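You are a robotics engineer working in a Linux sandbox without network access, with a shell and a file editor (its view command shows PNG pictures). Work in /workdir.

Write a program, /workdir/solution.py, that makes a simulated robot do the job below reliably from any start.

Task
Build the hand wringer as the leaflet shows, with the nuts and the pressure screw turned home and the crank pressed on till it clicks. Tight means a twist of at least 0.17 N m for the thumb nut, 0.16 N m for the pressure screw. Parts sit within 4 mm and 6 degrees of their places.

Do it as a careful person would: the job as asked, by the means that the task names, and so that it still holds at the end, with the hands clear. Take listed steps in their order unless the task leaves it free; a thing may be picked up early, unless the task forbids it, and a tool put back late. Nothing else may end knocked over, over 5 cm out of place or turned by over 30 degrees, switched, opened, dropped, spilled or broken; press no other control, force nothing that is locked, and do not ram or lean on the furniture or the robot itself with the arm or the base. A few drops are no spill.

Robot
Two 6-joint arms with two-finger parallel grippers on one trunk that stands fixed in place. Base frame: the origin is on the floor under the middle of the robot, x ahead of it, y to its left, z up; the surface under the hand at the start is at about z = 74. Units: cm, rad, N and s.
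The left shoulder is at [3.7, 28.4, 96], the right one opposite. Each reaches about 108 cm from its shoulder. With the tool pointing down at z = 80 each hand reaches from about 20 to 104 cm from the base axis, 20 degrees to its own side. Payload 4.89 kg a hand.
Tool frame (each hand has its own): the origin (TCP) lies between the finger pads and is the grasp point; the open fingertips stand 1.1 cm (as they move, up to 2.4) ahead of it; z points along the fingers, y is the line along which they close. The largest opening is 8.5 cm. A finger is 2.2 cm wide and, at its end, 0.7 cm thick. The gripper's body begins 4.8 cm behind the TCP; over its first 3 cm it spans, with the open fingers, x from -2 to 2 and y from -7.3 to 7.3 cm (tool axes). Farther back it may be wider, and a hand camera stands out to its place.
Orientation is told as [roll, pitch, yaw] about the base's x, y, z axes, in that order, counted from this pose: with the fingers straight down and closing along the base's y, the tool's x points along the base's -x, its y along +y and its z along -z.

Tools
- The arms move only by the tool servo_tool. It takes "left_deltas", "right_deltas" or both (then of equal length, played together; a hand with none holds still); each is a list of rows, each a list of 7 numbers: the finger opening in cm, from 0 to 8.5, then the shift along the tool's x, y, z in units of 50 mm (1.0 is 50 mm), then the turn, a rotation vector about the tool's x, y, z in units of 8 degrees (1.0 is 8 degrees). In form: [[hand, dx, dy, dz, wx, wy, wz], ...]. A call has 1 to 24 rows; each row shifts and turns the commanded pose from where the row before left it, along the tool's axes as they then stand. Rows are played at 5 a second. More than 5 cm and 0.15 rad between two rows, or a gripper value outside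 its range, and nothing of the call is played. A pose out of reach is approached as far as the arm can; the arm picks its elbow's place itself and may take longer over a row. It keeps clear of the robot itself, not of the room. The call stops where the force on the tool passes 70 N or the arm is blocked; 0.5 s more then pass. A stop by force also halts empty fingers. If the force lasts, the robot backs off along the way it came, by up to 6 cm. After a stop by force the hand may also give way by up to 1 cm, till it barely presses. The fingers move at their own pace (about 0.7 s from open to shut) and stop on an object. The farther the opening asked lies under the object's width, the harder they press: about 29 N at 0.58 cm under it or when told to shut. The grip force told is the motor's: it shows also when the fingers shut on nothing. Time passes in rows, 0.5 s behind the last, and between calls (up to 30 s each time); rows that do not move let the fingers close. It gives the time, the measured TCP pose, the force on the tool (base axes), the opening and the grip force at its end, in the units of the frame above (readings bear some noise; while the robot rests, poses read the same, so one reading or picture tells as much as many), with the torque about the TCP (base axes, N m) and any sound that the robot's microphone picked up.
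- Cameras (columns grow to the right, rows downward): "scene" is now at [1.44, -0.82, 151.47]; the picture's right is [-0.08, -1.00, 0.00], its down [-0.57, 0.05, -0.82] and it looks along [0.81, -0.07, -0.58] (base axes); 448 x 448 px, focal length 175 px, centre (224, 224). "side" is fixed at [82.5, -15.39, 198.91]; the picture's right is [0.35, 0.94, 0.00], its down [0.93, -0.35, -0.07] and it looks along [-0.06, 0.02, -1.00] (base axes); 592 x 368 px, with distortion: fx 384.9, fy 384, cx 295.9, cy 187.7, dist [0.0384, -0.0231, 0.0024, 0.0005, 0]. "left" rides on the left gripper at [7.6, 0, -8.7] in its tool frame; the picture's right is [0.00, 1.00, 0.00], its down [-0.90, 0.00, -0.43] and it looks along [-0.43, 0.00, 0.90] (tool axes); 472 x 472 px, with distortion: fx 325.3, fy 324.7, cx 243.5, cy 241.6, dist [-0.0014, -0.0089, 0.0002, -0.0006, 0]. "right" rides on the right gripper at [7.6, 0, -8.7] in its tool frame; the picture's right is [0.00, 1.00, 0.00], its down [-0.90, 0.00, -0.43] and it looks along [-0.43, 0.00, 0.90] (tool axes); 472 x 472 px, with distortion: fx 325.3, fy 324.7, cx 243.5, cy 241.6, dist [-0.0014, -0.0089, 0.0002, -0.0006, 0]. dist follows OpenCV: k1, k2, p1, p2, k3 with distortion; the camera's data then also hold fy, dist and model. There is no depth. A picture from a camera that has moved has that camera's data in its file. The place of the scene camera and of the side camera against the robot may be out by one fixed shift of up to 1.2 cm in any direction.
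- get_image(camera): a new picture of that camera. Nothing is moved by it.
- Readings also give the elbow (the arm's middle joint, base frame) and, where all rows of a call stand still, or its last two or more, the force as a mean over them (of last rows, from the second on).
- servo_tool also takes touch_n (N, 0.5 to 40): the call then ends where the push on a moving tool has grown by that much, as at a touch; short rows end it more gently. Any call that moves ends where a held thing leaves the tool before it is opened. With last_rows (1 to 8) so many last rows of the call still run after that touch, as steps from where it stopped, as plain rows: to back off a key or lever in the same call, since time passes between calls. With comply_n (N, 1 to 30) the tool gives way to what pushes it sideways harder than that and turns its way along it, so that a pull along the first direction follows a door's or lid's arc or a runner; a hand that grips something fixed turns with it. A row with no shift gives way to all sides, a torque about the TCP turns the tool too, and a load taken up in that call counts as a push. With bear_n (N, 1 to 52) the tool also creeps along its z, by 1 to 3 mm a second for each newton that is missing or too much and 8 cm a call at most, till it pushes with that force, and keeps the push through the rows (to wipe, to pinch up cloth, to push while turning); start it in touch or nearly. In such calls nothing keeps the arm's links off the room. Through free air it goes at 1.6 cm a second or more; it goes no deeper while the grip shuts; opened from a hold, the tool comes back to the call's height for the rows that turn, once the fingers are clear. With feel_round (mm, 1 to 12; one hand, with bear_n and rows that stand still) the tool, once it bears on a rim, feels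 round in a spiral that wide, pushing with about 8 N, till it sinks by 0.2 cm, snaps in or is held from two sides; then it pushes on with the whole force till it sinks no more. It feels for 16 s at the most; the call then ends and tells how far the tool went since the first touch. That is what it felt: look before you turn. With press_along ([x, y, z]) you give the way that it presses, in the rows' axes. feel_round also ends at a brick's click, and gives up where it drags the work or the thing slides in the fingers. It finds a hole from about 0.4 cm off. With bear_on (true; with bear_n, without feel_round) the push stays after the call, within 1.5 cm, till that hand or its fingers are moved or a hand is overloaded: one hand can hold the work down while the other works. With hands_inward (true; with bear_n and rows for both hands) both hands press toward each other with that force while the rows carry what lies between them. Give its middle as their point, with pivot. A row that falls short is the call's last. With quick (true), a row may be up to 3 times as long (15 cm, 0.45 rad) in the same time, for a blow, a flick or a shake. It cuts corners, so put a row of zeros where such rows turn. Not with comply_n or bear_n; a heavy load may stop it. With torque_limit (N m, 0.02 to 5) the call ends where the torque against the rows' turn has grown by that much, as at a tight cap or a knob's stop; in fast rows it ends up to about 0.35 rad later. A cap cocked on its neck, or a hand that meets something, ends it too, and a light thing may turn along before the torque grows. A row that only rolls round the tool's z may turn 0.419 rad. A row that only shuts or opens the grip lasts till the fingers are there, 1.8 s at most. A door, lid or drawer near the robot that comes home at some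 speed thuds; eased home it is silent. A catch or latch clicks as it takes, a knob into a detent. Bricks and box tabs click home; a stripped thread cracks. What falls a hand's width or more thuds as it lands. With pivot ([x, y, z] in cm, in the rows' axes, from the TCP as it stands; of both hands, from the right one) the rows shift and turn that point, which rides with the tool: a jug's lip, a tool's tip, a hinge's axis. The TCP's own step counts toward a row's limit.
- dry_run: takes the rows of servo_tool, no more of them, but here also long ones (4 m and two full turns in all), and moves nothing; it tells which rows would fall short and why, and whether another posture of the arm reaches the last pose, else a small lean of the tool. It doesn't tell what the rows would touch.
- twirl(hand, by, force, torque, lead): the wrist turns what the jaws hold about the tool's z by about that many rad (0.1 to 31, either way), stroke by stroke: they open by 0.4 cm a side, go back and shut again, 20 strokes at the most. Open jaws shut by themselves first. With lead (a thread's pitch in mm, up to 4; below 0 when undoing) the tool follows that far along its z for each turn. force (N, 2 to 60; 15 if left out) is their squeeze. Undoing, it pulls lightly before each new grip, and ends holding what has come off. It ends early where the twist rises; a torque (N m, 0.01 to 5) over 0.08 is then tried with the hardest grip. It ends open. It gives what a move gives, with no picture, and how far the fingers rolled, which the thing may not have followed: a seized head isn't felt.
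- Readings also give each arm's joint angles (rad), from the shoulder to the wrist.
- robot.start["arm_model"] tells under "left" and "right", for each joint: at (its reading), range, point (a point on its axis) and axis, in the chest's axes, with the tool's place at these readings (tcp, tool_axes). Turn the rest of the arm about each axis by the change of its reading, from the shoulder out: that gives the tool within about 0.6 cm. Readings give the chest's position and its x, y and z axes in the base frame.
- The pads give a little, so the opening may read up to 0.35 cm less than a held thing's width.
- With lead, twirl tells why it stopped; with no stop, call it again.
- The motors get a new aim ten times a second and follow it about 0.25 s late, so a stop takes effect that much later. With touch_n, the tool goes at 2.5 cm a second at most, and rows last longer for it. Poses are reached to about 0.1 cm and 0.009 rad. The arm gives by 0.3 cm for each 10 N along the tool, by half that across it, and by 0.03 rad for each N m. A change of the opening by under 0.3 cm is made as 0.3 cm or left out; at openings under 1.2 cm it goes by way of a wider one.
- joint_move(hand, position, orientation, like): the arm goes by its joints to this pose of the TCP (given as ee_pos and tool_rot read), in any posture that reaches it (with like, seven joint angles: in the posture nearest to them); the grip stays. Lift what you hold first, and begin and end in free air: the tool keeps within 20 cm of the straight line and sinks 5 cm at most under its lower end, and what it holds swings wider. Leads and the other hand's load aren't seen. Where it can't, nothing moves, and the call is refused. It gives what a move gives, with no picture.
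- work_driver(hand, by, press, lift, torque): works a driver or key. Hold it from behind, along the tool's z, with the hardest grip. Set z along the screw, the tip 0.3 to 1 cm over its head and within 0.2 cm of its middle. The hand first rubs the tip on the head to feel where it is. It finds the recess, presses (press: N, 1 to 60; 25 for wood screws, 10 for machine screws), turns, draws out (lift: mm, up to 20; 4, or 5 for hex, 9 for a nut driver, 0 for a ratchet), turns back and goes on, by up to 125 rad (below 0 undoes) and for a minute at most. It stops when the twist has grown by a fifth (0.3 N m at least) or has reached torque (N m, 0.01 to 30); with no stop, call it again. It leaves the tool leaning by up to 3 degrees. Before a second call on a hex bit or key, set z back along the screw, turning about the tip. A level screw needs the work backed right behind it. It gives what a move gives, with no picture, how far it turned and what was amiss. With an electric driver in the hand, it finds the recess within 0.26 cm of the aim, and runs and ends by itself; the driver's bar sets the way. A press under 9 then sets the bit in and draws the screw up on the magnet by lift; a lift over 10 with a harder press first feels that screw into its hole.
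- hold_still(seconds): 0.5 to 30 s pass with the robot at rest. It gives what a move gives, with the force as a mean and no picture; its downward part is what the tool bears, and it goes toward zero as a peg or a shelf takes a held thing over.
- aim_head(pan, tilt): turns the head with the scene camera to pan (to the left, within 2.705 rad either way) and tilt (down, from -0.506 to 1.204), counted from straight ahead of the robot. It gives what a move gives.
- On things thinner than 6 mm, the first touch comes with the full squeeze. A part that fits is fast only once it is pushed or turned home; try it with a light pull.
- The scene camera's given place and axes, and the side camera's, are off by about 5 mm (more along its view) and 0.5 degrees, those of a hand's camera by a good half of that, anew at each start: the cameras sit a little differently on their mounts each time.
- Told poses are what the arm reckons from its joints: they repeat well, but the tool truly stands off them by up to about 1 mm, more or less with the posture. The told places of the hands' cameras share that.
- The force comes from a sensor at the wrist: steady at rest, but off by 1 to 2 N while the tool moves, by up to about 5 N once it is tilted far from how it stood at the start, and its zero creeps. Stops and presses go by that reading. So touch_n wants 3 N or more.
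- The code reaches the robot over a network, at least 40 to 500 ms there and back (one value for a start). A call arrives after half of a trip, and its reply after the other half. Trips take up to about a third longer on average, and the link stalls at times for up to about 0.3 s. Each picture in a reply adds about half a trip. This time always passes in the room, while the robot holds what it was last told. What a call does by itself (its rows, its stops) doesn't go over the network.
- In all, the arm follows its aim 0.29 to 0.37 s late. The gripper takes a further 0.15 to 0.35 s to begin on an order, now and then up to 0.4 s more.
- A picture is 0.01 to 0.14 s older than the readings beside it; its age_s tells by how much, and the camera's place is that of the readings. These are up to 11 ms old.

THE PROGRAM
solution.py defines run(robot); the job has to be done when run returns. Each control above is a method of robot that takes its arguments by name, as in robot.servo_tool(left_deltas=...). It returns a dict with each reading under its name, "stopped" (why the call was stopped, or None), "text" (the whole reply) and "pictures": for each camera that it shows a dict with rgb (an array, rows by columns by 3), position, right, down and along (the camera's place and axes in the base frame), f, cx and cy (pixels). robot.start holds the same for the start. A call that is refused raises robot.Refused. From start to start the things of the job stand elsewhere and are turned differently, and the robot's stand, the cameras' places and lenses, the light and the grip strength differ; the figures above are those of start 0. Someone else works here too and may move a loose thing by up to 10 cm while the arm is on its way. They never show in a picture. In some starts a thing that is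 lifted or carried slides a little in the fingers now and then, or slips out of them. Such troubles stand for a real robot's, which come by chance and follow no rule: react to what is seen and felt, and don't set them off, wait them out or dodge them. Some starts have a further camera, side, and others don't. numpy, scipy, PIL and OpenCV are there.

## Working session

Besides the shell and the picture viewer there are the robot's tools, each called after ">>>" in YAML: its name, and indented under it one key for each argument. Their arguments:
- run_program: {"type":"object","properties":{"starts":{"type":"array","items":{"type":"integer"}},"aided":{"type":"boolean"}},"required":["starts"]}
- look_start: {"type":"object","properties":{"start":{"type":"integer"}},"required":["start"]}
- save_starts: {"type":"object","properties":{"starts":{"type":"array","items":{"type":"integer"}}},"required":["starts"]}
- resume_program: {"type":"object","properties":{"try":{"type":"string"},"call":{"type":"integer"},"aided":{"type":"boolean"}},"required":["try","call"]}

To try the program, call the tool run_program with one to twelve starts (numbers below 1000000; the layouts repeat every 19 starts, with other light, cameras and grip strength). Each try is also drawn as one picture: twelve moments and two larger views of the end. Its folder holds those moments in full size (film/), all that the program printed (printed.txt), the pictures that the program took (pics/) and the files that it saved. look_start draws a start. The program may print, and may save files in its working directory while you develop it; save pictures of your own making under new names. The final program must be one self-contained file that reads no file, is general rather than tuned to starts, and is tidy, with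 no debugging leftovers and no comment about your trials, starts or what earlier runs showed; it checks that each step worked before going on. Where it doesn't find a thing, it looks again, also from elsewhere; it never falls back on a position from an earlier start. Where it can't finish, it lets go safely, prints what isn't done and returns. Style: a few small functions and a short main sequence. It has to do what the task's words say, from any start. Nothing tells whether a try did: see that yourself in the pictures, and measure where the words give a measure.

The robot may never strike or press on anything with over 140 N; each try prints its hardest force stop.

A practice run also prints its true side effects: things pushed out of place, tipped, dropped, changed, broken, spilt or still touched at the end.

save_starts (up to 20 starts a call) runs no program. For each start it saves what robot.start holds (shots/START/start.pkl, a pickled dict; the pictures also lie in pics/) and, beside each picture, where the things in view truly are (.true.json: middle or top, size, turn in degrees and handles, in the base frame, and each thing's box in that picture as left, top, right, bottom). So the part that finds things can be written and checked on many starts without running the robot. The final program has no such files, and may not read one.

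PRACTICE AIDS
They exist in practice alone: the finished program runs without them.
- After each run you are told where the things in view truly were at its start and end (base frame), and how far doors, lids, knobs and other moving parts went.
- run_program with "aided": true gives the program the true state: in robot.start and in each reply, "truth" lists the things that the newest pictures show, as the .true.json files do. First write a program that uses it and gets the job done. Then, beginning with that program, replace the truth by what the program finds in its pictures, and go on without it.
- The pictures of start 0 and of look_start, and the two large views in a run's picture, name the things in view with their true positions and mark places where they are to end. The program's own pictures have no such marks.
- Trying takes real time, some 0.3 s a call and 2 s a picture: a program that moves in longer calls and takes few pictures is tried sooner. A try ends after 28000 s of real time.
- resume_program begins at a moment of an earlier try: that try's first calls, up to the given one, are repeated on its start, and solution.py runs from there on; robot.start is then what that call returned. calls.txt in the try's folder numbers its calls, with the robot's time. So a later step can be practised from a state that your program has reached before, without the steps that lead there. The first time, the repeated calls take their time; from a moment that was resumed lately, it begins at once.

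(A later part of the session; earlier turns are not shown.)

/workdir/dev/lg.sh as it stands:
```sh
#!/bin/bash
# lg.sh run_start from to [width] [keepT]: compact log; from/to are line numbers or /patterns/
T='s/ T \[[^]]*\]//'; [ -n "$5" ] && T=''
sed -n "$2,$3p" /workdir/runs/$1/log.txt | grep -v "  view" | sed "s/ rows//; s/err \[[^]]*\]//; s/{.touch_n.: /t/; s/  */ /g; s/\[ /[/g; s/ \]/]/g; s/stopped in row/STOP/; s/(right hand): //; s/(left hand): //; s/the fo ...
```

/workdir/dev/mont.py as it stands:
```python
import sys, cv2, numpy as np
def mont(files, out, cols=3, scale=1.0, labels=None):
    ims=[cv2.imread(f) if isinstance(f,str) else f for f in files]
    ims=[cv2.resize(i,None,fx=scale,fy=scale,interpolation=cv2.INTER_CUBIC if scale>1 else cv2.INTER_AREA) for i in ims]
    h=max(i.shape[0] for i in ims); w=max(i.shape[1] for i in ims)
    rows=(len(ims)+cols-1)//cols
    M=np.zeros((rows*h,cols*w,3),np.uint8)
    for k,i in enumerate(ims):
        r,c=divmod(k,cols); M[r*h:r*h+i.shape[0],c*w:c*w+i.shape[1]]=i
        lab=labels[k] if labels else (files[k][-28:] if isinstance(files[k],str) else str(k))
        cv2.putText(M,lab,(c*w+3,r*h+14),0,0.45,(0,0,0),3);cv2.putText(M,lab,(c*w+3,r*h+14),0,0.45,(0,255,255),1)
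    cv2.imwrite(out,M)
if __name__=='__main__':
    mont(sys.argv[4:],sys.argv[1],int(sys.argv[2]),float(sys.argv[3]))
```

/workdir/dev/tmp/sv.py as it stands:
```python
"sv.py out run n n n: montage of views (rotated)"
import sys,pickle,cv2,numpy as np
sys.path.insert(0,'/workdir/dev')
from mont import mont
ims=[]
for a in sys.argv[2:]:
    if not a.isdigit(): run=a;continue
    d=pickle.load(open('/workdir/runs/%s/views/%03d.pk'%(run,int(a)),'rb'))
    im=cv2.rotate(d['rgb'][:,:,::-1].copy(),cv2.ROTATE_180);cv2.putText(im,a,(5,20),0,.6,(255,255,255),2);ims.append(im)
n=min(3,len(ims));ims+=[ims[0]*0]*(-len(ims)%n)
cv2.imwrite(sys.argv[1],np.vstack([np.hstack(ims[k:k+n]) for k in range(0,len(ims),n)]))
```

>>> run_program:
  starts: [3,4,5,7,9,10,11,12,13,14,16,17]
  aided: true

```text
start 3: the program ran to its end; ended at 2473 s after 791 calls; force stops 0; side effects: none; picture: runs/029_start3/film.png
truly, at the start (base frame, cm): wringer frame middle [83.1, -18.2, 84.9], turned -84.0 degrees; drip pan middle [66.4, -46.5, 74.9], turned -10.0 degrees; bronze bearing middle [57.2, 1.8, 74.9], turned -3.0 degrees; bronze bearing middle [56.1, 9.4, 74.9], turned -139.0 degrees; middle bearing middle [59.6, -17.3, 75.9], turned -20.0 degrees; middle bearing middle [67.0, -13.1, 75.9], turned 79.0 degrees; top bearing middle [68.5, -29.4, 75.1], turned 96.0 degrees; top bearing middle [57.1, -37.5, 75.1], turned -159.0 degrees; drive roller middle [74.6, 2.5, 76.7], turned 90.0 degrees; top roller middle [73.4, 9.6, 76.7], turned -90.0 degrees; leaf spring middle [72.3, 35.7, 75.6], turned 13.0 degrees; thrust cup middle [91.3, -40.4, 74.7], turned 72.0 degrees; top bridge middle [74.5, 19.0, 75.0], turned -1.0 degrees; feed board middle [72.8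, -55.5, 74.5], turned 0.0 degrees; feed board middle [84.0, -68.1, 74.5], turned -158.0 degrees; thumb nut middle [59.9, -9.7, 74.7], turned -97.0 degrees
truly, at the end (base frame, cm): wringer frame middle [73.9, -18.1, 84.9], turned -84.0 degrees; drip pan middle [74.0, -18.2, 76.5], turned 96.0 degrees; bronze bearing middle [75.0, -29.3, 81.9], turned -84.0 degrees; bronze bearing middle [72.8, -7.0, 81.9], turned -84.0 degrees; middle bearing middle [72.8, -7.0, 84.7], turned -84.0 degrees; middle bearing middle [75.0, -29.3, 84.7], turned 96.0 degrees; top bearing middle [75.0, -29.3, 87.8], turned 96.0 degrees; top bearing middle [72.8, -7.0, 87.8], turned -84.0 degrees; drive roller middle [74.0, -19.3, 82.8], turned 6.0 degrees; top roller middle [73.9, -18.2, 86.6], turned 6.0 degrees; leaf spring middle [73.9, -18.1, 90.0], turned 96.0 degrees; thrust cup middle [73.9, -18.1, 91.7], turned 83.0 degrees; top bridge middle [73.9, -18.2, 94.2], turned 96.0 degrees; feed board middle [79.9, -17.6, 82.8], turned -84.0 degrees; feed board middle [67.9, -18.8, 82.8], turned -84.0 degrees; thumb nut middle [70.3, -7.2, 95.1], turned -115.0 degrees
steps 25 time 2472.6 cpu 76

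start 4: the program ran to its end; ended at 2180 s after 824 calls; force stops 0; side effects: none; picture: runs/029_start4/film.png
truly, at the start (base frame, cm): wringer frame middle [82.7, -18.1, 84.9], turned -98.0 degrees; drip pan middle [61.6, -46.4, 74.9], turned -177.0 degrees; bronze bearing middle [56.8, -4.9, 74.9], turned -109.0 degrees; bronze bearing middle [60.3, -17.5, 74.9], turned -74.0 degrees; middle bearing middle [58.2, -25.4, 75.9], turned -91.0 degrees; middle bearing middle [65.3, -6.8, 75.9], turned 167.0 degrees; top bearing middle [67.1, -22.7, 75.1], turned -11.0 degrees; top bearing middle [56.3, -33.3, 75.1], turned -105.0 degrees; drive roller middle [70.4, 1.6, 76.7], turned 91.0 degrees; top roller middle [69.1, 8.7, 76.7], turned -89.0 degrees; leaf spring middle [76.7, 35.6, 75.6], turned 165.0 degrees; thrust cup middle [66.2, -30.9, 74.7], turned 15.0 degrees; top bridge middle [76.9, 17.8, 75.0], turned 2.0 degrees; feed board middle [70.7, -54.1, 74.5], turned 2.0 degrees; feed board middle [73.8, -71.5, 74.5], turned 48.0 degrees; thumb nut middle [76.8, 25.0, 74.7], turned -87.0 degrees
truly, at the end (base frame, cm): wringer frame middle [75.4, -20.0, 84.9], turned -97.0 degrees; drip pan middle [75.5, -20.0, 76.5], turned -97.0 degrees; bronze bearing middle [76.9, -8.9, 81.9], turned -98.0 degrees; bronze bearing middle [74.0, -31.1, 81.9], turned -97.0 degrees; middle bearing middle [74.0, -31.1, 84.8], turned -97.0 degrees; middle bearing middle [76.9, -8.9, 84.8], turned 83.0 degrees; top bearing middle [74.0, -31.1, 87.8], turned -98.0 degrees; top bearing middle [76.9, -8.9, 87.8], turned -97.0 degrees; drive roller middle [75.3, -21.1, 82.8], turned -7.0 degrees; top roller middle [75.3, -20.1, 86.7], turned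 -7.0 degrees; leaf spring middle [75.4, -20.0, 90.0], turned -97.0 degrees; thrust cup middle [75.5, -20.0, 91.7], turned 31.0 degrees; top bridge middle [75.4, -19.9, 94.2], turned 83.0 degrees; feed board middle [81.5, -20.7, 82.8], turned 83.0 degrees; feed board middle [69.4, -19.3, 82.8], turned 83.0 degrees; thumb nut middle [71.6, -30.8, 95.1], turned -143.0 degrees
Trouble: the middle bearing doesn't come to rest where it should.
steps 25 time 2180.1 cpu 78

start 5: the program ran to its end; ended at 2170 s after 802 calls; force stops 0; side effects: none; picture: runs/029_start5/film.png
truly, at the start (base frame, cm): wringer frame middle [67.4, -8.6, 84.9], turned -91.0 degrees; drip pan middle [49.2, -38.4, 74.9], turned 2.0 degrees; bronze bearing middle [47.7, 4.0, 74.9], turned -87.0 degrees; bronze bearing middle [51.1, -13.2, 74.9], turned 99.0 degrees; middle bearing middle [49.7, -25.8, 75.9], turned -104.0 degrees; middle bearing middle [56.4, -28.8, 75.9], turned -140.0 degrees; top bearing middle [48.4, -3.4, 75.1], turned 49.0 degrees; top bearing middle [48.3, -31.9, 75.1], turned 82.0 degrees; drive roller middle [59.1, 11.2, 76.7], turned 90.0 degrees; top roller middle [57.9, 18.3, 76.7], turned -90.0 degrees; leaf spring middle [52.9, 42.4, 75.6], turned -169.0 degrees; thrust cup middle [39.4, -25.8, 74.7], turned 14.0 degrees; top bridge middle [57.4, 27.8, 75.0], turned 2.0 degrees; feed board middle [57.8, -45.5, 74.5], turned 0.0 degrees; feed board middle [55.2, -56.5, 74.5], turned 175.0 degrees; thumb nut middle [42.1, 3.0, 74.7], turned 34.0 degrees
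truly, at the end (base frame, cm): wringer frame middle [67.4, -8.6, 84.9], turned -91.0 degrees; drip pan middle [67.4, -8.5, 76.5], turned 89.0 degrees; bronze bearing middle [67.6, 2.7, 81.9], turned -91.0 degrees; bronze bearing middle [67.2, -19.8, 81.9], turned 89.0 degrees; middle bearing middle [67.6, 2.6, 84.8], turned -91.0 degrees; middle bearing middle [67.2, -19.8, 84.7], turned -90.0 degrees; top bearing middle [67.2, -19.8, 87.8], turned 89.0 degrees; top bearing middle [67.6, 2.6, 87.9], turned 89.0 degrees; drive roller middle [67.4, -9.7, 82.8], turned -1.0 degrees; top roller middle [67.4, -8.5, 86.7], turned 178.0 degrees; leaf spring middle [67.4, -8.5, 90.0], turned 89.0 degrees; thrust cup middle [67.4, -8.5, 91.7], turned 38.0 degrees; top bridge middle [67.3, -8.5, 94.2], turned -91.0 degrees; feed board middle [73.5, -8.7, 82.8], turned 89.0 degrees; feed board middle [61.3, -8.5, 82.8], turned -91.0 degrees; thumb nut middle [65.2, 2.7, 95.1], turned 19.0 degrees
Trouble: the top bearing isn't where it was.
Trouble: something is in the way of putting the pressure screw down.
Trouble: the feed board slipped out of the fingers.
steps 25 time 2169.6 cpu 87

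start 7: the program did not end by itself; ended at 128 s after 95 calls; force stops 0; side effects: none; picture: runs/029_start7/film.png
truly, at the start (base frame, cm): wringer frame middle [74.3, 2.2, 84.9], turned -88.0 degrees; drip pan middle [56.0, -27.0, 74.9], turned 2.0 degrees; bronze bearing middle [60.3, -7.5, 74.9], turned -86.0 degrees; bronze bearing middle [54.9, -18.3, 74.9], turned 138.0 degrees; middle bearing middle [47.1, -8.4, 75.9], turned -88.0 degrees; middle bearing middle [49.2, 8.5, 75.9], turned -98.0 degrees; top bearing middle [53.8, 2.9, 75.1], turned -80.0 degrees; top bearing middle [48.3, -13.6, 75.1], turned 113.0 degrees; drive roller middle [66.6, 22.2, 76.7], turned 88.0 degrees; top roller middle [65.7, 29.3, 76.7], turned -92.0 degrees; leaf spring middle [67.2, 53.1, 75.6], turned 146.0 degrees; thrust cup middle [49.0, -3.3, 74.7], turned -119.0 degrees; top bridge middle [69.7, 37.6, 75.0], turned -1.0 degrees; feed board middle [61.2, -37.4, 74.5], turned 3.0 degrees; feed board middle [59.2, -50.8, 74.5], turned 174.0 degrees; thumb nut middle [46.2, 20.2, 74.7], turned -100.0 degrees
truly, at the end (base frame, cm): wringer frame middle [74.3, 2.2, 84.9], turned -88.0 degrees; drip pan middle [56.0, -27.0, 74.9], turned 2.0 degrees; bronze bearing middle [60.3, -7.5, 74.9], turned -86.0 degrees; bronze bearing middle [54.9, -18.3, 74.9], turned 138.0 degrees; middle bearing middle [47.1, -8.4, 75.9], turned -88.0 degrees; middle bearing middle [49.2, 8.5, 75.9], turned -98.0 degrees; top bearing middle [53.8, 2.9, 75.1], turned -80.0 degrees; top bearing middle [48.3, -13.6, 75.1], turned 113.0 degrees; drive roller middle [66.6, 22.2, 76.7], turned 88.0 degrees; top roller middle [65.7, 29.3, 76.7], turned -92.0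 degrees; leaf spring middle [67.2, 53.1, 75.6], turned 146.0 degrees; thrust cup middle [49.0, -3.3, 74.7], turned -119.0 degrees; top bridge middle [69.7, 37.6, 75.0], turned -1.0 degrees; feed board middle [61.2, -37.4, 74.5], turned 3.0 degrees; feed board middle [59.2, -50.8, 74.5], turned 174.0 degrees; thumb nut middle [46.2, 20.2, 74.7], turned -100.0 degrees

start 9: the program ran to its end; ended at 1975 s after 1276 calls; force stops 0; side effects: wr mid2 on the floor; picture: runs/029_start9/film.png
truly, at the start (base frame, cm): wringer frame middle [68.9, 1.5, 84.9], turned -88.0 degrees; drip pan middle [53.3, -24.6, 74.9], turned -170.0 degrees; bronze bearing middle [45.4, 30.1, 74.9], turned 82.0 degrees; bronze bearing middle [50.2, -2.9, 74.9], turned -101.0 degrees; middle bearing middle [54.3, -16.2, 75.9], turned 14.0 degrees; middle bearing middle [56.1, 12.0, 75.9], turned 167.0 degrees; top bearing middle [47.2, 4.6, 75.1], turned -51.0 degrees; top bearing middle [78.2, -19.1, 75.1], turned 21.0 degrees; drive roller middle [64.2, 22.9, 76.7], turned 94.0 degrees; top roller middle [62.6, 29.9, 76.7], turned -86.0 degrees; leaf spring middle [56.7, 55.4, 75.6], turned -146.0 degrees; thrust cup middle [57.2, 4.8, 74.7], turned -15.0 degrees; top bridge middle [63.8, 38.6, 75.0], turned 0.0 degrees; feed board middle [62.8, -35.5, 74.5], turned 0.0 degrees; feed board middle [74.9, -46.2, 74.5], turned -19.0 degrees; thumb nut middle [52.4, -8.6, 74.7], turned 0.0 degrees
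truly, at the end (base frame, cm): wringer frame middle [68.9, 1.5, 84.9], turned -88.0 degrees; drip pan middle [68.9, 1.6, 76.5], turned -88.0 degrees; bronze bearing middle [68.6, 12.7, 82.0], turned 92.0 degrees; bronze bearing middle [69.3, -9.7, 81.9], turned -88.0 degrees; middle bearing middle [69.3, -9.7, 84.7], turned 92.0 degrees; middle bearing middle [-94.3, 61.5, 1.5], turned -69.0 degrees; top bearing middle [47.2, 4.6, 75.1], turned -51.0 degrees; top bearing middle [78.2, -19.1, 75.1], turned 21.0 degrees; drive roller middle [68.9, 0.3, 82.8], turned 3.0 degrees; top roller middle [62.6, 29.9, 76.7], turned -86.0 degrees; leaf spring middle [56.7, 55.4, 75.6], turned -146.0 degrees; thrust cup middle [57.2, 4.8, 74.7], turned -15.0 degrees; top bridge middle [63.8, 38.6, 75.0], turned 0.0 degrees; feed board middle [62.8, -35.5, 74.5], turned 0.0 degrees; feed board middle [74.9, -46.2, 74.5], turned -19.0 degrees; thumb nut middle [52.4, -8.6, 74.7], turned 0.0 degrees
Trouble: the middle bearing slipped out of the fingers.
Trouble: no middle bearing is to be seen.
Trouble: no middle bearing is to be seen.
Trouble: no middle bearing is to be seen.
Trouble: no middle bearing is to be seen.
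Trouble: no middle bearing is to be seen.
NOT DONE middle bearing
steps 8 time 1974.6 cpu 253

start 10: the program ran to its end; ended at 1479 s after 786 calls; force stops 0; side effects: none; picture: runs/029_start10/film.png
truly, at the start (base frame, cm): wringer frame middle [88.6, -5.7, 84.9], turned -90.0 degrees; drip pan middle [69.7, -37.5, 74.9], turned -4.0 degrees; bronze bearing middle [75.1, 1.5, 74.9], turned -50.0 degrees; bronze bearing middle [77.0, -27.2, 74.9], turned -114.0 degrees; middle bearing middle [69.6, -30.0, 75.9], turned 43.0 degrees; middle bearing middle [63.1, 6.0, 75.9], turned -106.0 degrees; top bearing middle [65.8, -9.9, 75.1], turned -77.0 degrees; top bearing middle [62.7, -26.7, 75.1], turned 66.0 degrees; drive roller middle [81.0, 12.8, 76.7], turned 90.0 degrees; top roller middle [79.8, 19.9, 76.7], turned -90.0 degrees; leaf spring middle [82.5, 41.4, 75.6], turned -2.0 degrees; thrust cup middle [69.1, -5.2, 74.7], turned -82.0 degrees; top bridge middle [72.1, 31.6, 75.0], turned 1.0 degrees; feed board middle [77.8, -45.5, 74.5], turned 0.0 degrees; feed board middle [81.2, -56.3, 74.5], turned -1.0 degrees; thumb nut middle [76.2, -6.9, 74.7], turned 164.0 degrees
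truly, at the end (base frame, cm): wringer frame middle [88.6, -5.7, 84.9], turned -90.0 degrees; drip pan middle [88.5, -5.8, 76.5], turned -90.0 degrees; bronze bearing middle [88.6, 5.5, 81.9], turned -90.0 degrees; bronze bearing middle [88.6, -16.9, 82.0], turned -90.0 degrees; middle bearing middle [88.6, -16.9, 84.8], turned 90.0 degrees; middle bearing middle [88.6, 5.5, 84.8], turned -90.0 degrees; top bearing middle [88.6, -16.9, 87.9], turned -90.0 degrees; top bearing middle [88.6, 5.5, 87.9], turned 90.0 degrees; drive roller middle [88.7, -6.9, 82.8], turned 180.0 degrees; top roller middle [88.8, -5.6, 86.7], turned 0.0 degrees; leaf spring middle [73.3, -5.1, 75.5], turned 42.0 degrees; thrust cup middle [69.7, -4.9, 74.7], turned -68.0 degrees; top bridge middle [72.1, 31.6, 75.0], turned 1.0 degrees; feed board middle [77.8, -45.5, 74.5], turned 0.0 degrees; feed board middle [81.2, -56.3, 74.5], turned -1.0 degrees; thumb nut middle [76.4, -7.2, 74.7], turned 167.0 degrees
Trouble: the leaf spring slipped out of the fingers.
Trouble: no leaf spring is to be seen.
Trouble: the frame can't be made out.
Trouble: the frame can't be made out.
Trouble: the frame can't be made out.
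Trouble: the frame can't be made out.
NOT DONE leaf spring
steps 12 time 1479.0 cpu 151

start 11: the program ran to its end; ended at 3629 s after 1651 calls; force stops 0; side effects: none; picture: runs/029_start11/film.png
truly, at the start (base frame, cm): wringer frame middle [71.2, -12.6, 84.9], turned -89.0 degrees; drip pan middle [57.7, -47.3, 74.9], turned -170.0 degrees; bronze bearing middle [56.5, -16.7, 74.9], turned -177.0 degrees; bronze bearing middle [57.5, -8.1, 74.9], turned 90.0 degrees; middle bearing middle [58.6, -24.5, 75.9], turned -123.0 degrees; middle bearing middle [51.7, -15.1, 75.9], turned -5.0 degrees; top bearing middle [45.6, -12.5, 75.1], turned -68.0 degrees; top bearing middle [48.2, -25.0, 75.1], turned -170.0 degrees; drive roller middle [64.3, 6.3, 76.7], turned 88.0 degrees; top roller middle [63.3, 13.4, 76.7], turned -92.0 degrees; leaf spring middle [63.9, 41.4, 75.6], turned 25.0 degrees; thrust cup middle [56.7, -35.9, 74.7], turned -141.0 degrees; top bridge middle [64.3, 21.8, 75.0], turned 1.0 degrees; feed board middle [69.5, -68.7, 74.5], turned 16.0 degrees; feed board middle [59.8, -56.5, 74.5], turned 180.0 degrees; thumb nut middle [46.2, -3.1, 74.7], turned -159.0 degrees
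truly, at the end (base frame, cm): wringer frame middle [71.2, -12.6, 84.9], turned -89.0 degrees; drip pan middle [71.2, -12.6, 76.5], turned -89.0 degrees; bronze bearing middle [71.1, -1.4, 81.9], turned 91.0 degrees; bronze bearing middle [71.4, -23.8, 81.9], turned 91.0 degrees; middle bearing middle [71.4, -23.8, 84.7], turned -90.0 degrees; middle bearing middle [71.1, -1.4, 84.7], turned 91.0 degrees; top bearing middle [71.1, -1.4, 87.8], turned -89.0 degrees; top bearing middle [71.4, -23.8, 87.7], turned -89.0 degrees; drive roller middle [71.2, -13.9, 82.8], turned 1.0 degrees; top roller middle [71.4, -12.7, 86.6], turned -179.0 degrees; leaf spring middle [71.3, -12.6, 90.0], turned -89.0 degrees; top bridge middle [71.3, -12.5, 94.2], turned 91.0 degrees; feed board middle [69.5, -68.7, 74.5], turned 16.0 degrees; feed board middle [59.8, -56.5, 74.5], turned 180.0 degrees; thumb nut middle [68.7, -1.4, 95.1], turned -163.0 degrees; thumb nut middle [73.5, -1.4, 95.1], turned -135.0 degrees
Trouble: the bronze bearing slipped out of the fingers.
Trouble: the pressure screw doesn't stand in its hole.
Trouble: no pressure screw is to be seen.
Trouble: no pressure screw is to be seen.
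Trouble: no pressure screw is to be seen.
Trouble: no pressure screw is to be seen.
Trouble: no pressure screw is to be seen.
NOT DONE pressure screw
steps 20 time 3628.3 cpu 251

start 12: the program ran to its end; ended at 2507 s after 918 calls; force stops 0; side effects: none; picture: runs/029_start12/film.png
truly, at the start (base frame, cm): wringer frame middle [83.4, -17.9, 84.9], turned -93.0 degrees; drip pan middle [64.6, -48.0, 74.9], turned -1.0 degrees; bronze bearing middle [67.9, -14.6, 74.9], turned 52.0 degrees; bronze bearing middle [66.9, -32.5, 74.9], turned -79.0 degrees; middle bearing middle [67.8, -38.8, 75.9], turned 137.0 degrees; middle bearing middle [60.1, -4.6, 75.9], turned -101.0 degrees; top bearing middle [60.8, -18.5, 75.1], turned -126.0 degrees; top bearing middle [59.5, -34.2, 75.1], turned 29.0 degrees; drive roller middle [73.2, 2.4, 76.7], turned 96.0 degrees; top roller middle [71.2, 9.3, 76.7], turned -84.0 degrees; leaf spring middle [80.3, 32.3, 75.6], turned -167.0 degrees; thrust cup middle [78.8, -49.1, 74.7], turned 24.0 degrees; top bridge middle [70.5, 21.4, 75.0], turned 5.0 degrees; feed board middle [75.6, -55.3, 74.5], turned 0.0 degrees; feed board middle [80.6, -67.2, 74.5], turned -18.0 degrees; thumb nut middle [54.6, -14.3, 74.7], turned 104.0 degrees
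truly, at the end (base frame, cm): wringer frame middle [76.3, -23.4, 84.9], turned -92.0 degrees; drip pan middle [76.4, -23.3, 76.5], turned 88.0 degrees; bronze bearing middle [76.7, -12.1, 81.9], turned 88.0 degrees; bronze bearing middle [76.0, -34.6, 81.9], turned -92.0 degrees; middle bearing middle [76.0, -34.6, 84.7], turned 88.0 degrees; middle bearing middle [76.7, -12.2, 84.8], turned -92.0 degrees; top bearing middle [76.7, -12.2, 87.9], turned -92.0 degrees; top bearing middle [76.0, -34.6, 87.8], turned 88.0 degrees; drive roller middle [76.3, -24.5, 82.8], turned -2.0 degrees; top roller middle [76.5, -23.4, 86.7], turned 177.0 degrees; leaf spring middle [76.3, -23.3, 90.0], turned -92.0 degrees; thrust cup middle [76.3, -23.2, 91.7], turned 45.0 degrees; top bridge middle [76.2, -23.3, 94.2], turned 88.0 degrees; feed board middle [82.4, -23.6, 82.8], turned -92.0 degrees; feed board middle [70.3, -23.3, 82.8], turned 88.0 degrees; thumb nut middle [79.1, -12.3, 95.1], turned 64.0 degrees
Trouble: the bronze bearing slipped out of the fingers.
Trouble: the middle bearing doesn't come to rest where it should.
Trouble: the middle bearing doesn't come to rest where it should.
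Trouble: the top bearing slipped out of the fingers.
Trouble: the top bearing isn't where it was.
Trouble: the crank slipped out of the fingers.
steps 25 time 2506.9 cpu 89

start 13: the program ran to its end; ended at 2345 s after 755 calls; force stops 0; side effects: none; picture: runs/029_start13/film.png
truly, at the start (base frame, cm): wringer frame middle [77.9, -17.5, 84.9], turned -89.0 degrees; drip pan middle [59.1, -48.8, 74.9], turned -3.0 degrees; bronze bearing middle [56.5, -11.4, 74.9], turned 165.0 degrees; bronze bearing middle [54.5, -19.9, 74.9], turned -118.0 degrees; middle bearing middle [50.2, -28.3, 75.9], turned -17.0 degrees; middle bearing middle [65.1, -23.5, 75.9], turned 140.0 degrees; top bearing middle [65.1, -16.5, 75.1], turned 93.0 degrees; top bearing middle [56.0, -28.2, 75.1], turned -170.0 degrees; drive roller middle [72.0, 2.4, 76.7], turned 88.0 degrees; top roller middle [71.1, 9.6, 76.7], turned -92.0 degrees; leaf spring middle [72.8, 35.9, 75.6], turned 146.0 degrees; thrust cup middle [72.6, -46.3, 74.7], turned 60.0 degrees; top bridge middle [70.6, 18.9, 75.0], turned -180.0 degrees; feed board middle [86.5, -54.9, 74.5], turned 1.0 degrees; feed board middle [60.5, -66.9, 74.5], turned 109.0 degrees; thumb nut middle [62.4, -11.0, 74.7], turned -30.0 degrees
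truly, at the end (base frame, cm): wringer frame middle [74.8, -19.1, 84.9], turned -88.0 degrees; drip pan middle [74.9, -19.1, 76.5], turned 92.0 degrees; bronze bearing middle [74.5, -7.9, 81.9], turned 91.0 degrees; bronze bearing middle [75.1, -30.3, 81.9], turned -88.0 degrees; middle bearing middle [74.5, -7.9, 84.7], turned -88.0 degrees; middle bearing middle [75.1, -30.3, 84.7], turned 92.0 degrees; top bearing middle [75.1, -30.3, 87.8], turned 92.0 degrees; top bearing middle [74.5, -7.9, 87.8], turned -88.0 degrees; drive roller middle [74.8, -20.2, 82.8], turned 2.0 degrees; top roller middle [74.9, -19.2, 86.6], turned 2.0 degrees; leaf spring middle [74.9, -19.1, 90.0], turned -88.0 degrees; thrust cup middle [74.9, -19.1, 91.7], turned 83.0 degrees; top bridge middle [74.8, -19.0, 94.2], turned -88.0 degrees; feed board middle [80.8, -19.0, 82.8], turned 91.0 degrees; feed board middle [68.7, -19.3, 82.8], turned -88.0 degrees; thumb nut middle [72.0, -8.0, 95.1], turned -43.0 degrees
steps 25 time 2344.5 cpu 75

start 14: the program ran to its end; ended at 1999 s after 765 calls; force stops 0; side effects: none; picture: runs/029_start14/film.png
truly, at the start (base frame, cm): wringer frame middle [86.8, -6.8, 84.9], turned -85.0 degrees; drip pan middle [70.5, -38.9, 74.9], turned 7.0 degrees; bronze bearing middle [73.7, 5.6, 74.9], turned -88.0 degrees; bronze bearing middle [69.7, -29.2, 74.9], turned -135.0 degrees; middle bearing middle [62.8, -31.1, 75.9], turned 116.0 degrees; middle bearing middle [64.8, -3.4, 75.9], turned -75.0 degrees; top bearing middle [73.5, -1.9, 75.1], turned -67.0 degrees; top bearing middle [68.6, -14.4, 75.1], turned -154.0 degrees; drive roller middle [80.1, 12.0, 76.7], turned 90.0 degrees; top roller middle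 [78.8, 19.1, 76.7], turned -90.0 degrees; leaf spring middle [76.3, 38.3, 75.6], turned -13.0 degrees; thrust cup middle [70.5, -8.3, 74.7], turned 164.0 degrees; top bridge middle [76.2, 27.9, 75.0], turned 0.0 degrees; feed board middle [76.6, -47.0, 74.5], turned 3.0 degrees; feed board middle [92.6, -62.8, 74.5], turned 139.0 degrees; thumb nut middle [62.6, -10.6, 74.7], turned 168.0 degrees
truly, at the end (base frame, cm): wringer frame middle [71.6, -12.6, 84.9], turned -85.0 degrees; drip pan middle [71.7, -12.5, 76.5], turned -85.0 degrees; bronze bearing middle [70.7, -1.4, 81.9], turned 95.0 degrees; bronze bearing middle [72.6, -23.7, 81.9], turned 95.0 degrees; middle bearing middle [70.7, -1.4, 84.8], turned 95.0 degrees; middle bearing middle [72.6, -23.7, 84.7], turned -85.0 degrees; top bearing middle [70.7, -1.4, 87.9], turned -85.0 degrees; top bearing middle [72.6, -23.7, 87.8], turned -85.0 degrees; drive roller middle [71.9, -13.7, 82.8], turned -175.0 degrees; top roller middle [71.8, -12.7, 86.7], turned -176.0 degrees; leaf spring middle [71.6, -12.6, 90.1], turned 95.0 degrees; thrust cup middle [71.6, -12.6, 91.8], turned 174.0 degrees; top bridge middle [71.5, -12.5, 94.2], turned -85.0 degrees; feed board middle [76.6, -47.0, 74.5], turned 3.0 degrees; feed board middle [92.6, -62.8, 74.5], turned 139.0 degrees; thumb nut middle [68.2, -1.6, 95.1], turned -7.0 degrees
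Trouble: the pressure screw isn't where it was.
Trouble: the pressure screw isn't where it was.
Trouble: the pressure screw isn't where it was.
Trouble: the pressure screw isn't where it was.
Trouble: the pressure screw isn't where it was.
Trouble: the pressure screw isn't where it was.
NOT DONE pressure screw
steps 20 time 1998.5 cpu 86

start 16: the program ran to its end; ended at 1867 s after 705 calls; force stops 0; side effects: none; picture: runs/029_start16/film.png
truly, at the start (base frame, cm): wringer frame middle [80.0, -13.7, 84.9], turned -90.0 degrees; drip pan middle [60.2, -40.2, 74.9], turned 6.0 degrees; bronze bearing middle [61.6, -0.9, 74.9], turned 171.0 degrees; bronze bearing middle [61.7, -30.7, 74.9], turned -18.0 degrees; middle bearing middle [56.3, -8.9, 75.9], turned 87.0 degrees; middle bearing middle [54.7, -0.2, 75.9], turned 174.0 degrees; top bearing middle [66.0, -11.4, 75.1], turned 79.0 degrees; top bearing middle [56.8, -57.9, 75.1], turned 155.0 degrees; drive roller middle [72.0, 7.1, 76.7], turned 94.0 degrees; top roller middle [70.3, 14.1, 76.7], turned -86.0 degrees; leaf spring middle [74.6, 34.3, 75.6], turned -12.0 degrees; thrust cup middle [75.5, -43.1, 74.7], turned -92.0 degrees; top bridge middle [67.8, 23.2, 75.0], turned 0.0 degrees; feed board middle [66.3, -50.1, 74.5], turned 1.0 degrees; feed board middle [71.8, -70.0, 74.5], turned 154.0 degrees; thumb nut middle [59.5, -16.6, 74.7], turned 36.0 degrees
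truly, at the end (base frame, cm): wringer frame middle [72.8, -13.7, 84.9], turned -90.0 degrees; drip pan middle [72.9, -13.8, 76.5], turned 90.0 degrees; bronze bearing middle [72.8, -2.5, 81.9], turned 90.0 degrees; bronze bearing middle [72.9, -24.9, 81.9], turned -90.0 degrees; middle bearing middle [72.9, -24.9, 84.7], turned 90.0 degrees; middle bearing middle [72.8, -2.5, 84.7], turned 90.0 degrees; top bearing middle [72.9, -24.9, 87.7], turned 90.0 degrees; top bearing middle [72.8, -2.5, 87.8], turned -90.0 degrees; drive roller middle [72.6, -14.9, 82.8], turned 0.0 degrees; top roller middle [72.8, -13.8, 86.6], turned 1.0 degrees; leaf spring middle [72.7, -13.7, 89.9], turned 90.0 degrees; thrust cup middle [72.6, -13.7, 91.6], turned -69.0 degrees; top bridge middle [72.8, -13.7, 94.2], turned 90.0 degrees; feed board middle [66.3, -50.1, 74.5], turned 1.0 degrees; feed board middle [71.8, -70.0, 74.5], turned 154.0 degrees; thumb nut middle [70.3, -2.5, 95.1], turned 33.0 degrees
Trouble: the pressure screw isn't where it was.
Trouble: the pressure screw isn't where it was.
Trouble: the pressure screw isn't where it was.
Trouble: the pressure screw isn't where it was.
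Trouble: the pressure screw isn't where it was.
Trouble: the pressure screw isn't where it was.
NOT DONE pressure screw
steps 20 time 1866.5 cpu 79

start 17: the program ran to its end; ended at 1830 s after 706 calls; force stops 0; side effects: none; picture: runs/029_start17/film.png
truly, at the start (base frame, cm): wringer frame middle [81.3, -4.0, 84.9], turned -90.0 degrees; drip pan middle [67.3, -32.0, 74.9], turned -3.0 degrees; bronze bearing middle [70.7, 40.8, 74.9], turned -71.0 degrees; bronze bearing middle [68.0, -8.7, 74.9], turned 21.0 degrees; middle bearing middle [57.4, -11.1, 75.9], turned 112.0 degrees; middle bearing middle [67.3, -1.2, 75.9], turned 63.0 degrees; top bearing middle [59.6, -3.7, 75.1], turned -125.0 degrees; top bearing middle [66.6, -18.6, 75.1], turned 101.0 degrees; drive roller middle [74.1, 17.0, 76.7], turned 90.0 degrees; top roller middle [72.8, 24.0, 76.7], turned -90.0 degrees; leaf spring middle [72.8, 50.3, 75.6], turned 165.0 degrees; thrust cup middle [67.0, -25.9, 74.7], turned -9.0 degrees; top bridge middle [72.8, 33.1, 75.0], turned -1.0 degrees; feed board middle [69.8, -39.7, 74.5], turned 3.0 degrees; feed board middle [75.8, -49.7, 74.5], turned 173.0 degrees; thumb nut middle [62.4, 11.0, 74.7], turned -70.0 degrees
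truly, at the end (base frame, cm): wringer frame middle [70.2, -6.0, 84.9], turned -90.0 degrees; drip pan middle [70.3, -6.1, 76.5], turned 90.0 degrees; bronze bearing middle [70.2, 5.2, 81.9], turned -90.0 degrees; bronze bearing middle [70.3, -17.2, 81.9], turned 90.0 degrees; middle bearing middle [70.2, 5.2, 84.8], turned 90.0 degrees; middle bearing middle [70.3, -17.2, 84.8], turned 90.0 degrees; top bearing middle [70.2, 5.2, 87.9], turned -90.0 degrees; top bearing middle [70.3, -17.2, 87.9], turned 90.0 degrees; drive roller middle [70.4, -7.2, 82.8], turned 0.0 degrees; top roller middle [70.4, -5.9, 86.7], turned 0.0 degrees; leaf spring middle [70.3, -6.1, 90.1], turned -90.0 degrees; thrust cup middle [70.4, -6.0, 91.8], turned 17.0 degrees; top bridge middle [70.1, -6.0, 94.2], turned -90.0 degrees; feed board middle [69.8, -39.7, 74.5], turned 3.0 degrees; feed board middle [75.8, -49.7, 74.5], turned 173.0 degrees; thumb nut middle [67.8, 5.2, 95.1], turned -86.0 degrees
Trouble: the pressure screw isn't where it was.
Trouble: the pressure screw isn't where it was.
Trouble: the pressure screw isn't where it was.
Trouble: the pressure screw isn't where it was.
Trouble: the pressure screw isn't where it was.
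Trouble: the pressure screw isn't where it was.
NOT DONE pressure screw
steps 20 time 1829.5 cpu 77
```

```bash
cd /workdir; ls runs/029_start7; cat runs/029_start7/printed.txt; tail -5 runs/029_start7/log.txt | cut -c1-200; tail -3 runs/029_start7/calls.txt; dmesg 2>/dev/null | tail -5; cat /sys/fs/cgroup/memory.events /sys/fs/cgroup/memory.max /sys/fs/cgroup/memory.peak 2>/dev/null; for s in 14 16 17 3 4 5 11 12 13; do echo $s; grep "^sight pressure" runs/029_start$s/log.txt | sed 's/\[[^]]*\]//; s/  */ /g' | head -6 | cut -c1-130; done
```

```text
calls.txt
film
film.png
log.txt
pics
printed.txt
solution.py
state_1.pk
views
  view 29 right tool-vs-reading [-0.024  0.011 -0.018] [0.0006 0.0013 0.0013]
   127.2 r 7 rows  at [ 47.41 -61.09 107.13] err [ 0.02  0.   -0.09] F [ 0.  -0.3 -0.4] T [ 0.   -0.03  0.  ] open 8.51/8.50 grip 0  
  view 30 right tool-vs-reading [-0.036 -0.017 -0.01 ] [ 0.0017  0.0017 -0.0003]
found leaflet 0.55 [97.22 20.59 73.99] [ -0.2   0.  -85.9]
found frame 0.34 [74.53  2.35 73.91] [  0.4   0.2 -87.7]
93 127.2 s servo_tool
94 128.3 s hold_still
95 128.3 s get_image
14
sight pressure screw 0.21 125 [107.18 -40.8 74.88] [ 90. -0. 140.1] ends 0.27 67
sight pressure screw 0.23 123 [107.25 -40.78 74.88] [ 90. -0. 140.4] ends 0.28 66
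sight pressure screw 0.22 124 [107.25 -40.79 74.88] [ 90. 0. 140.3] ends 0.28 67
sight pressure screw 0.22 125 [107.25 -40.76 74.87] [ 90. -0. 140.4] ends 0.27 67
sight pressure screw 0.23 123 [107.22 -40.8 74.87] [ 90. -0. 140.2] ends 0.28 66
sight pressure screw 0.2 124 [106.92 -40.73 74.88] [ 90. -0. 137.4] ends 0.21 65
16
sight pressure screw 0.27 141 [ 85.85 -59.05 74.87] [ 90. -0. -157.5] ends 0.35 60
sight pressure screw 0.22 152 [ 85.97 -59.04 74.88] [ 90. -0. -155.8] ends 0.27 57
sight pressure screw 0.28 138 [ 85.83 -59.06 74.88] [ 90. -0. -157.8] ends 0.36 58
sight pressure screw 0.23 154 [ 86.24 -58.9 74.9 ] [ 90. -0. -152.4] ends 0.22 58
sight pressure screw 0.27 139 [ 86.15 -58.92 74.9 ] [ 90. -0. -154.] ends 0.24 59
sight pressure screw 0.24 154 [ 86.27 -58.85 74.9 ] [ 90. -0. -151.8] ends 0.23 58
17
sight pressure screw 0.27 130 [100.78 -24.78 74.89] [ 90. -0. -143.3] ends 0.27 54
sight pressure screw 0.21 149 [100.82 -24.82 74.89] [ 90. -0. -143.4] ends 0.23 56
sight pressure screw 0.25 130 [100.89 -24.71 74.87] [ 90. -0. -142.5] ends 0.22 54
sight pressure screw 0.27 130 [100.9 -24.73 74.88] [ 90. -0. -142.1] ends 0.26 54
sight pressure screw 0.23 150 [100.97 -24.63 74.89] [ 90. -0. -140.5] ends 0.19 57
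sight pressure screw 0.3 129 [101.19 -24.66 74.86] [ 90. -0. -138.1] ends 0.21 53
3
sight pressure screw 0.43 73 [ 57.32 -65.87 74.9 ] [ 90. 0. 147.2] ends 0.47 32
sight pressure screw 0.34 84 [ 57.38 -65.84 74.91] [ 90. 0. 147.4] ends 0.36 41
sight pressure screw 0.33 119 [ 73.61 -18.24 94.31] [ 0.2 -1. 93.7] ends 0.36 43
sight pressure screw 0.33 113 [ 73.69 -18.18 92.63] [ 0.2 -0.9 88.1] ends 0.31 38
4
sight pressure screw 0.28 103 [ 97.45 -35.57 74.87] [ 90. -0. 100.3] ends 0.24 54
sight pressure screw 0.32 69 [ 97.53 -35.77 74.87] [ 90. -0. 102.5] ends 0.34 42
sight pressure screw 0.4 72 [ 57.9 -32.04 74.88] [90. -0. -0.2] ends 0.42 31
sight pressure screw 0.38 82 [ 58.19 -32.06 74.89] [90. -0. -0.1] ends 0.39 40
sight pressure screw 0.31 117 [ 75.13 -19.9 94.26] [ 0.5 0.6 84.5] ends 0.33 42
sight pressure screw 0.26 110 [ 75.28 -19.94 92.61] [-0.4 0.6 81.5] ends 0.29 37
5
sight pressure screw 0.44 74 [ 86.11 -24.91 74.93] [90. -0. 86.4] ends 0.29 35
sight pressure screw 0.39 97 [ 86.1 -24.88 74.93] [90. -0. 86.2] ends 0.3 50
sight pressure screw 0.39 70 [ 41.29 -26.88 74.88] [90. 0. 90.1] ends 0.4 32
sight pressure screw 0.36 77 [ 41.3 -26.87 74.89] [90. 0. 90.7] ends 0.35 41
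sight pressure screw 0.31 113 [67.3 -8.57 94.04] [1.000e-01 7.000e-01 1.084e+02] ends 0.34 41
sight pressure screw 0.27 110 [67.28 -8.51 92.58] [ 0. 0.4 101.4] ends 0.29 37
11
sight pressure screw 0.4 81 [ 93.15 -19.36 74.89] [90. -0. 82.6] ends 0.29 39
sight pressure screw 0.33 111 [ 93.19 -19.37 74.9 ] [90. -0. 82.9] ends 0.26 58
sight pressure screw 0.32 73 [ 53.11 -11.86 74.88] [90. 0. 1.2] ends 0.35 33
sight pressure screw 0.28 80 [ 53.4 -11.83 74.88] [90. 0. 0.4] ends 0.36 43
sight pressure screw 0.09 124 [ 71.27 -12.65 94.05] [-0.2 0.8 89.6] ends 0.07 47
12
sight pressure screw 0.29 103 [ 96.75 -44. 74.87] [90. 0. 29.6] ends 0.22 54
sight pressure screw 0.28 71 [ 97.17 -43.64 74.87] [90. 0. 24.8] ends 0.27 43
sight pressure screw 0.39 76 [ 58.23 -26.92 74.88] [90. 0. 0.8] ends 0.37 37
sight pressure screw 0.39 82 [ 58.2 -26.95 74.88] [90. 0. 1.] ends 0.41 40
sight pressure screw 0.27 114 [ 76.11 -23.35 93.93] [ 0.2 0.6 82.8] ends 0.31 41
sight pressure screw 0.27 111 [ 76.09 -23.33 92.54] [-0.5 0.1 89.7] ends 0.31 38
13
sight pressure screw 0.43 72 [ 94.39 -58.8 74.86] [ 90. 0. -14.1] ends 0.45 40
sight pressure screw 0.38 77 [ 94.34 -58.79 74.86] [ 90. 0. -12.6] ends 0.43 41
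sight pressure screw 0.35 113 [ 74.61 -19.11 94.29] [ 0.2 -0.1 84.4] ends 0.37 41
sight pressure screw 0.33 109 [ 74.7 -19.17 92.6 ] [-0.2 0.6 90.8] ends 0.32 37
```

```bash
cd /workdir && n=$(grep -n "TROUBLE" runs/029_start9/log.txt | head -1 | cut -d: -f1); dev/lg.sh 029_start9 $((n-16)) $((n+3)) 200 T; echo;  n=$(grep -n "TROUBLE" runs/029_start10/log.txt | head -1 | cut -d: -f1); dev/lg.sh 029_start10 $((n-14)) $((n+1)) 200; sed -n "$n,\$p" runs/029_start10/log.txt | grep -E "^found|^frame|TROUBLE|view" | awk '/view/{v=$2; if(!f){f=v}; next} {if(f){print "views",f,"-",v; f=0}; print}' | cut -c1-120 | head -30
```

```text
TRUTH [('wringer frame', [68.9, 1.5, 84.9], -88.0, 0), ('middle bearing', [69.3, -9.7, 84.7], 92.0, 0), ('middle bearing', [56.1, 12.0, 75.9], 167.0, 0)]
 439.6 r 7 at [68.07 -9.82 99.44] F [-0.6 2.2 -0.4] T [-0.31 -0.14 -0.26] open 2.16/2.20 grip 0 
=== saved 8 time 439.6
===== 8 middle bearing cpu 54
carry middle bearing right -0.6 [0. 0. 2.8] [67.71 12.56 97.12] [179.9 34.3 -178.3]
 445.2 r 24 at [55.93 11.29 95.56] F [1.2 -0.1 0.7] T [-0.05 0.13 0.13] open 4.35/4.32 grip 0 
 447.3 r 7 at [55.88 11.29 86.23] F [1.5 0.4 0.3] T [-0.07 0.17 0.13] open 4.35/4.32 grip 0 
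sight middle bearing [0.072 -0.22 -0.01 -0. -0. 0.002] 0.56 154 [56.18 11.86 74.01] [0. 0. 167.4] ends 0.49 86
 451.2 r 10 t6} at [56. 11.04 81.62] F [1.3 0. 0.6] T [-0.04 0.14 0.13] open 4.35/4.32 grip 0 
sight middle bearing [-0.029 0.007 -0.017 -0. -0. -0.002] 0.54 177 [56.15 11.87 73.99] [0. 0. 167.2] ends 0.48 100
 454.4 r 7 t6} at [56. 11.02 78.57] F [1.1 0.4 0.3] T [-0.07 0.12 0.11] open 4.35/4.32 grip 0 
 456.1 r 3 at [56. 11.02 78.56] F [1.3 0.4 0.2] T [-0.08 0.14 0.13] open 2.92/1.92 grip 28 
 457.6 r 4 at [55.97 11.01 82.56] F [0.9 0. -0.1] T [-0.03 0.1 0.09] open 2.92/1.92 grip 29 
 460.7 r 24 at [58.84 11.37 104.82] F [1.4 0.5 0.4] T [-0.12 0.17 0.08] open 1.96/1.92 grip 0 STOP 12 the held thing left the tool; the commanded {'heard': 'thud'
TROUBLE the middle bearing slipped out of the fingers 460.7
 465.9 r 22 at [41.95 -58. 109.84] F [0.1 -0.1 -0.5] T [0.01 0.02 0.] open 1.96/1.92 grip 0 {'heard': 'thud, thud, thud'}
 469.0 l 12 at [50.58 21.16 106.72] F [-0.6 0. 0.5] T [0. -0.07 -0.03] open 8.52/8.50 grip 0 

 760.7 l 4 t10} at [61.86 8.83 82.62] F [0.5 0.1 0.1] open 3.43/3.39 grip 0 
carry leaf spring right 0.4 [0. 0. 2.] [88.7 -6.31 92.31] [-179.8 -22.9 90.]
 766.4 l 24 at [43.84 54.28 107.96] F [0.2 -0.8 0.2] open 3.43/3.39 grip 0 
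 767.9 l 3 at [42.28 58.05 110.07] F [1. -0.2 -0.1] open 3.43/3.39 grip 0 
 773.2 r 22 at [61.68 9.76 90.66] F [1.1 -0.2 0.1] open 4.03/4.00 grip 0 
sight leaf spring [-0.046 -0.173 -0.007 -0. 0. -0.002] 0.56 190 [61.78 8.76 73.99] [0. 0. 89.9] ends 0.33 82
 779.6 r 20 t6} at [61.95 9.38 80.82] F [0.3 -0.3 0.7] open 4.03/4.00 grip 0 
sight leaf spring [-0.003 0.017 -0.006 -0.003 0. -0.] 0.55 254 [61.77 8.78 73.99] [0.1 0.2 89.9] ends 0.33 106
 783.4 r 7 t6} at [61.75 9.42 77.86] F [0.1 -0.3 0.8] open 4.03/4.00 grip 0 
 785.5 r 3 at [61.74 9.43 77.88] F [0. -0.2 1.2] open 2.59/1.60 grip 37 
 787.1 r 4 at [61.72 9.37 81.84] F [0.2 -0.2 -3.] open 2.59/1.60 grip 36 
 790.9 r 24 at [76.54 0.76 92.47] F [-0.1 -0.9 0.4] open 1.56/1.60 grip 0 STOP 15 the held thing left the tool; the commanded 
TROUBLE the leaf spring slipped out of the fingers 790.9
 796.2 r 22 at [41.94 -57.95 110.04] F [0.4 -0.1 0.3] open 1.56/1.60 grip 0 
TROUBLE the leaf spring slipped out of the fingers 790.9
views 79 - 82
found thrust cup 0.52 [69.8  -4.86 73.99] [-0.  -0.  98.1]
found thumb nut 0.44 [76.57 -7.1  73.99] [-0.   0.   1.3]
found thumb nut 0.43 [ 74.87 -12.11  73.99] [ -0.   0. -39.]
views 83 - 186
TROUBLE no leaf spring is to be seen 1371.3
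views 187 - 188
frame 0.0 [88.71 -6.37 74.  ] [ 0.   0.  89.3]
TROUBLE the frame can't be made out 1406.3
views 189 - 190
frame 0.05 [88.78 -3.54 74.02] [  0.1   0.1 -89.9]
TROUBLE the frame can't be made out 1430.9
views 191 - 192
frame 0.05 [88.75 -3.82 74.02] [ -0.   -0.1 -89.8]
TROUBLE the frame can't be made out 1455.1
views 193 - 194
frame 0.05 [88.74 -3.57 74.02] [  0.1   0.  -89.9]
TROUBLE the frame can't be made out 1479.0
```

```bash
cd /workdir && python3 dev/tmp/sv.py dev/tmp/a.png 029_start10 79 80 81 82 187 188; dev/lg.sh 029_start10 '/no leaf spring/' '/made out/' 150 | head -12
```

```text
TROUBLE no leaf spring is to be seen 1371.3
 1392.9 l 16 at [78.83 1.98 106.64] F [1.4 0.8 -0.7] open 8.52/8.50 grip 0 
 1400.2 l 24 at [41.96 57.95 110.25] F [0.7 -0.2 -0.1] open 8.52/8.50 grip 0 
 1405.1 r 20 at [79.9 -11.74 106.78] F [-0.5 -1.5 0.] open 8.52/8.50 grip 0 
frame 0.0 [88.71 -6.37 74.] [0. 0. 89.3]
TROUBLE the frame can't be made out 1406.3
```

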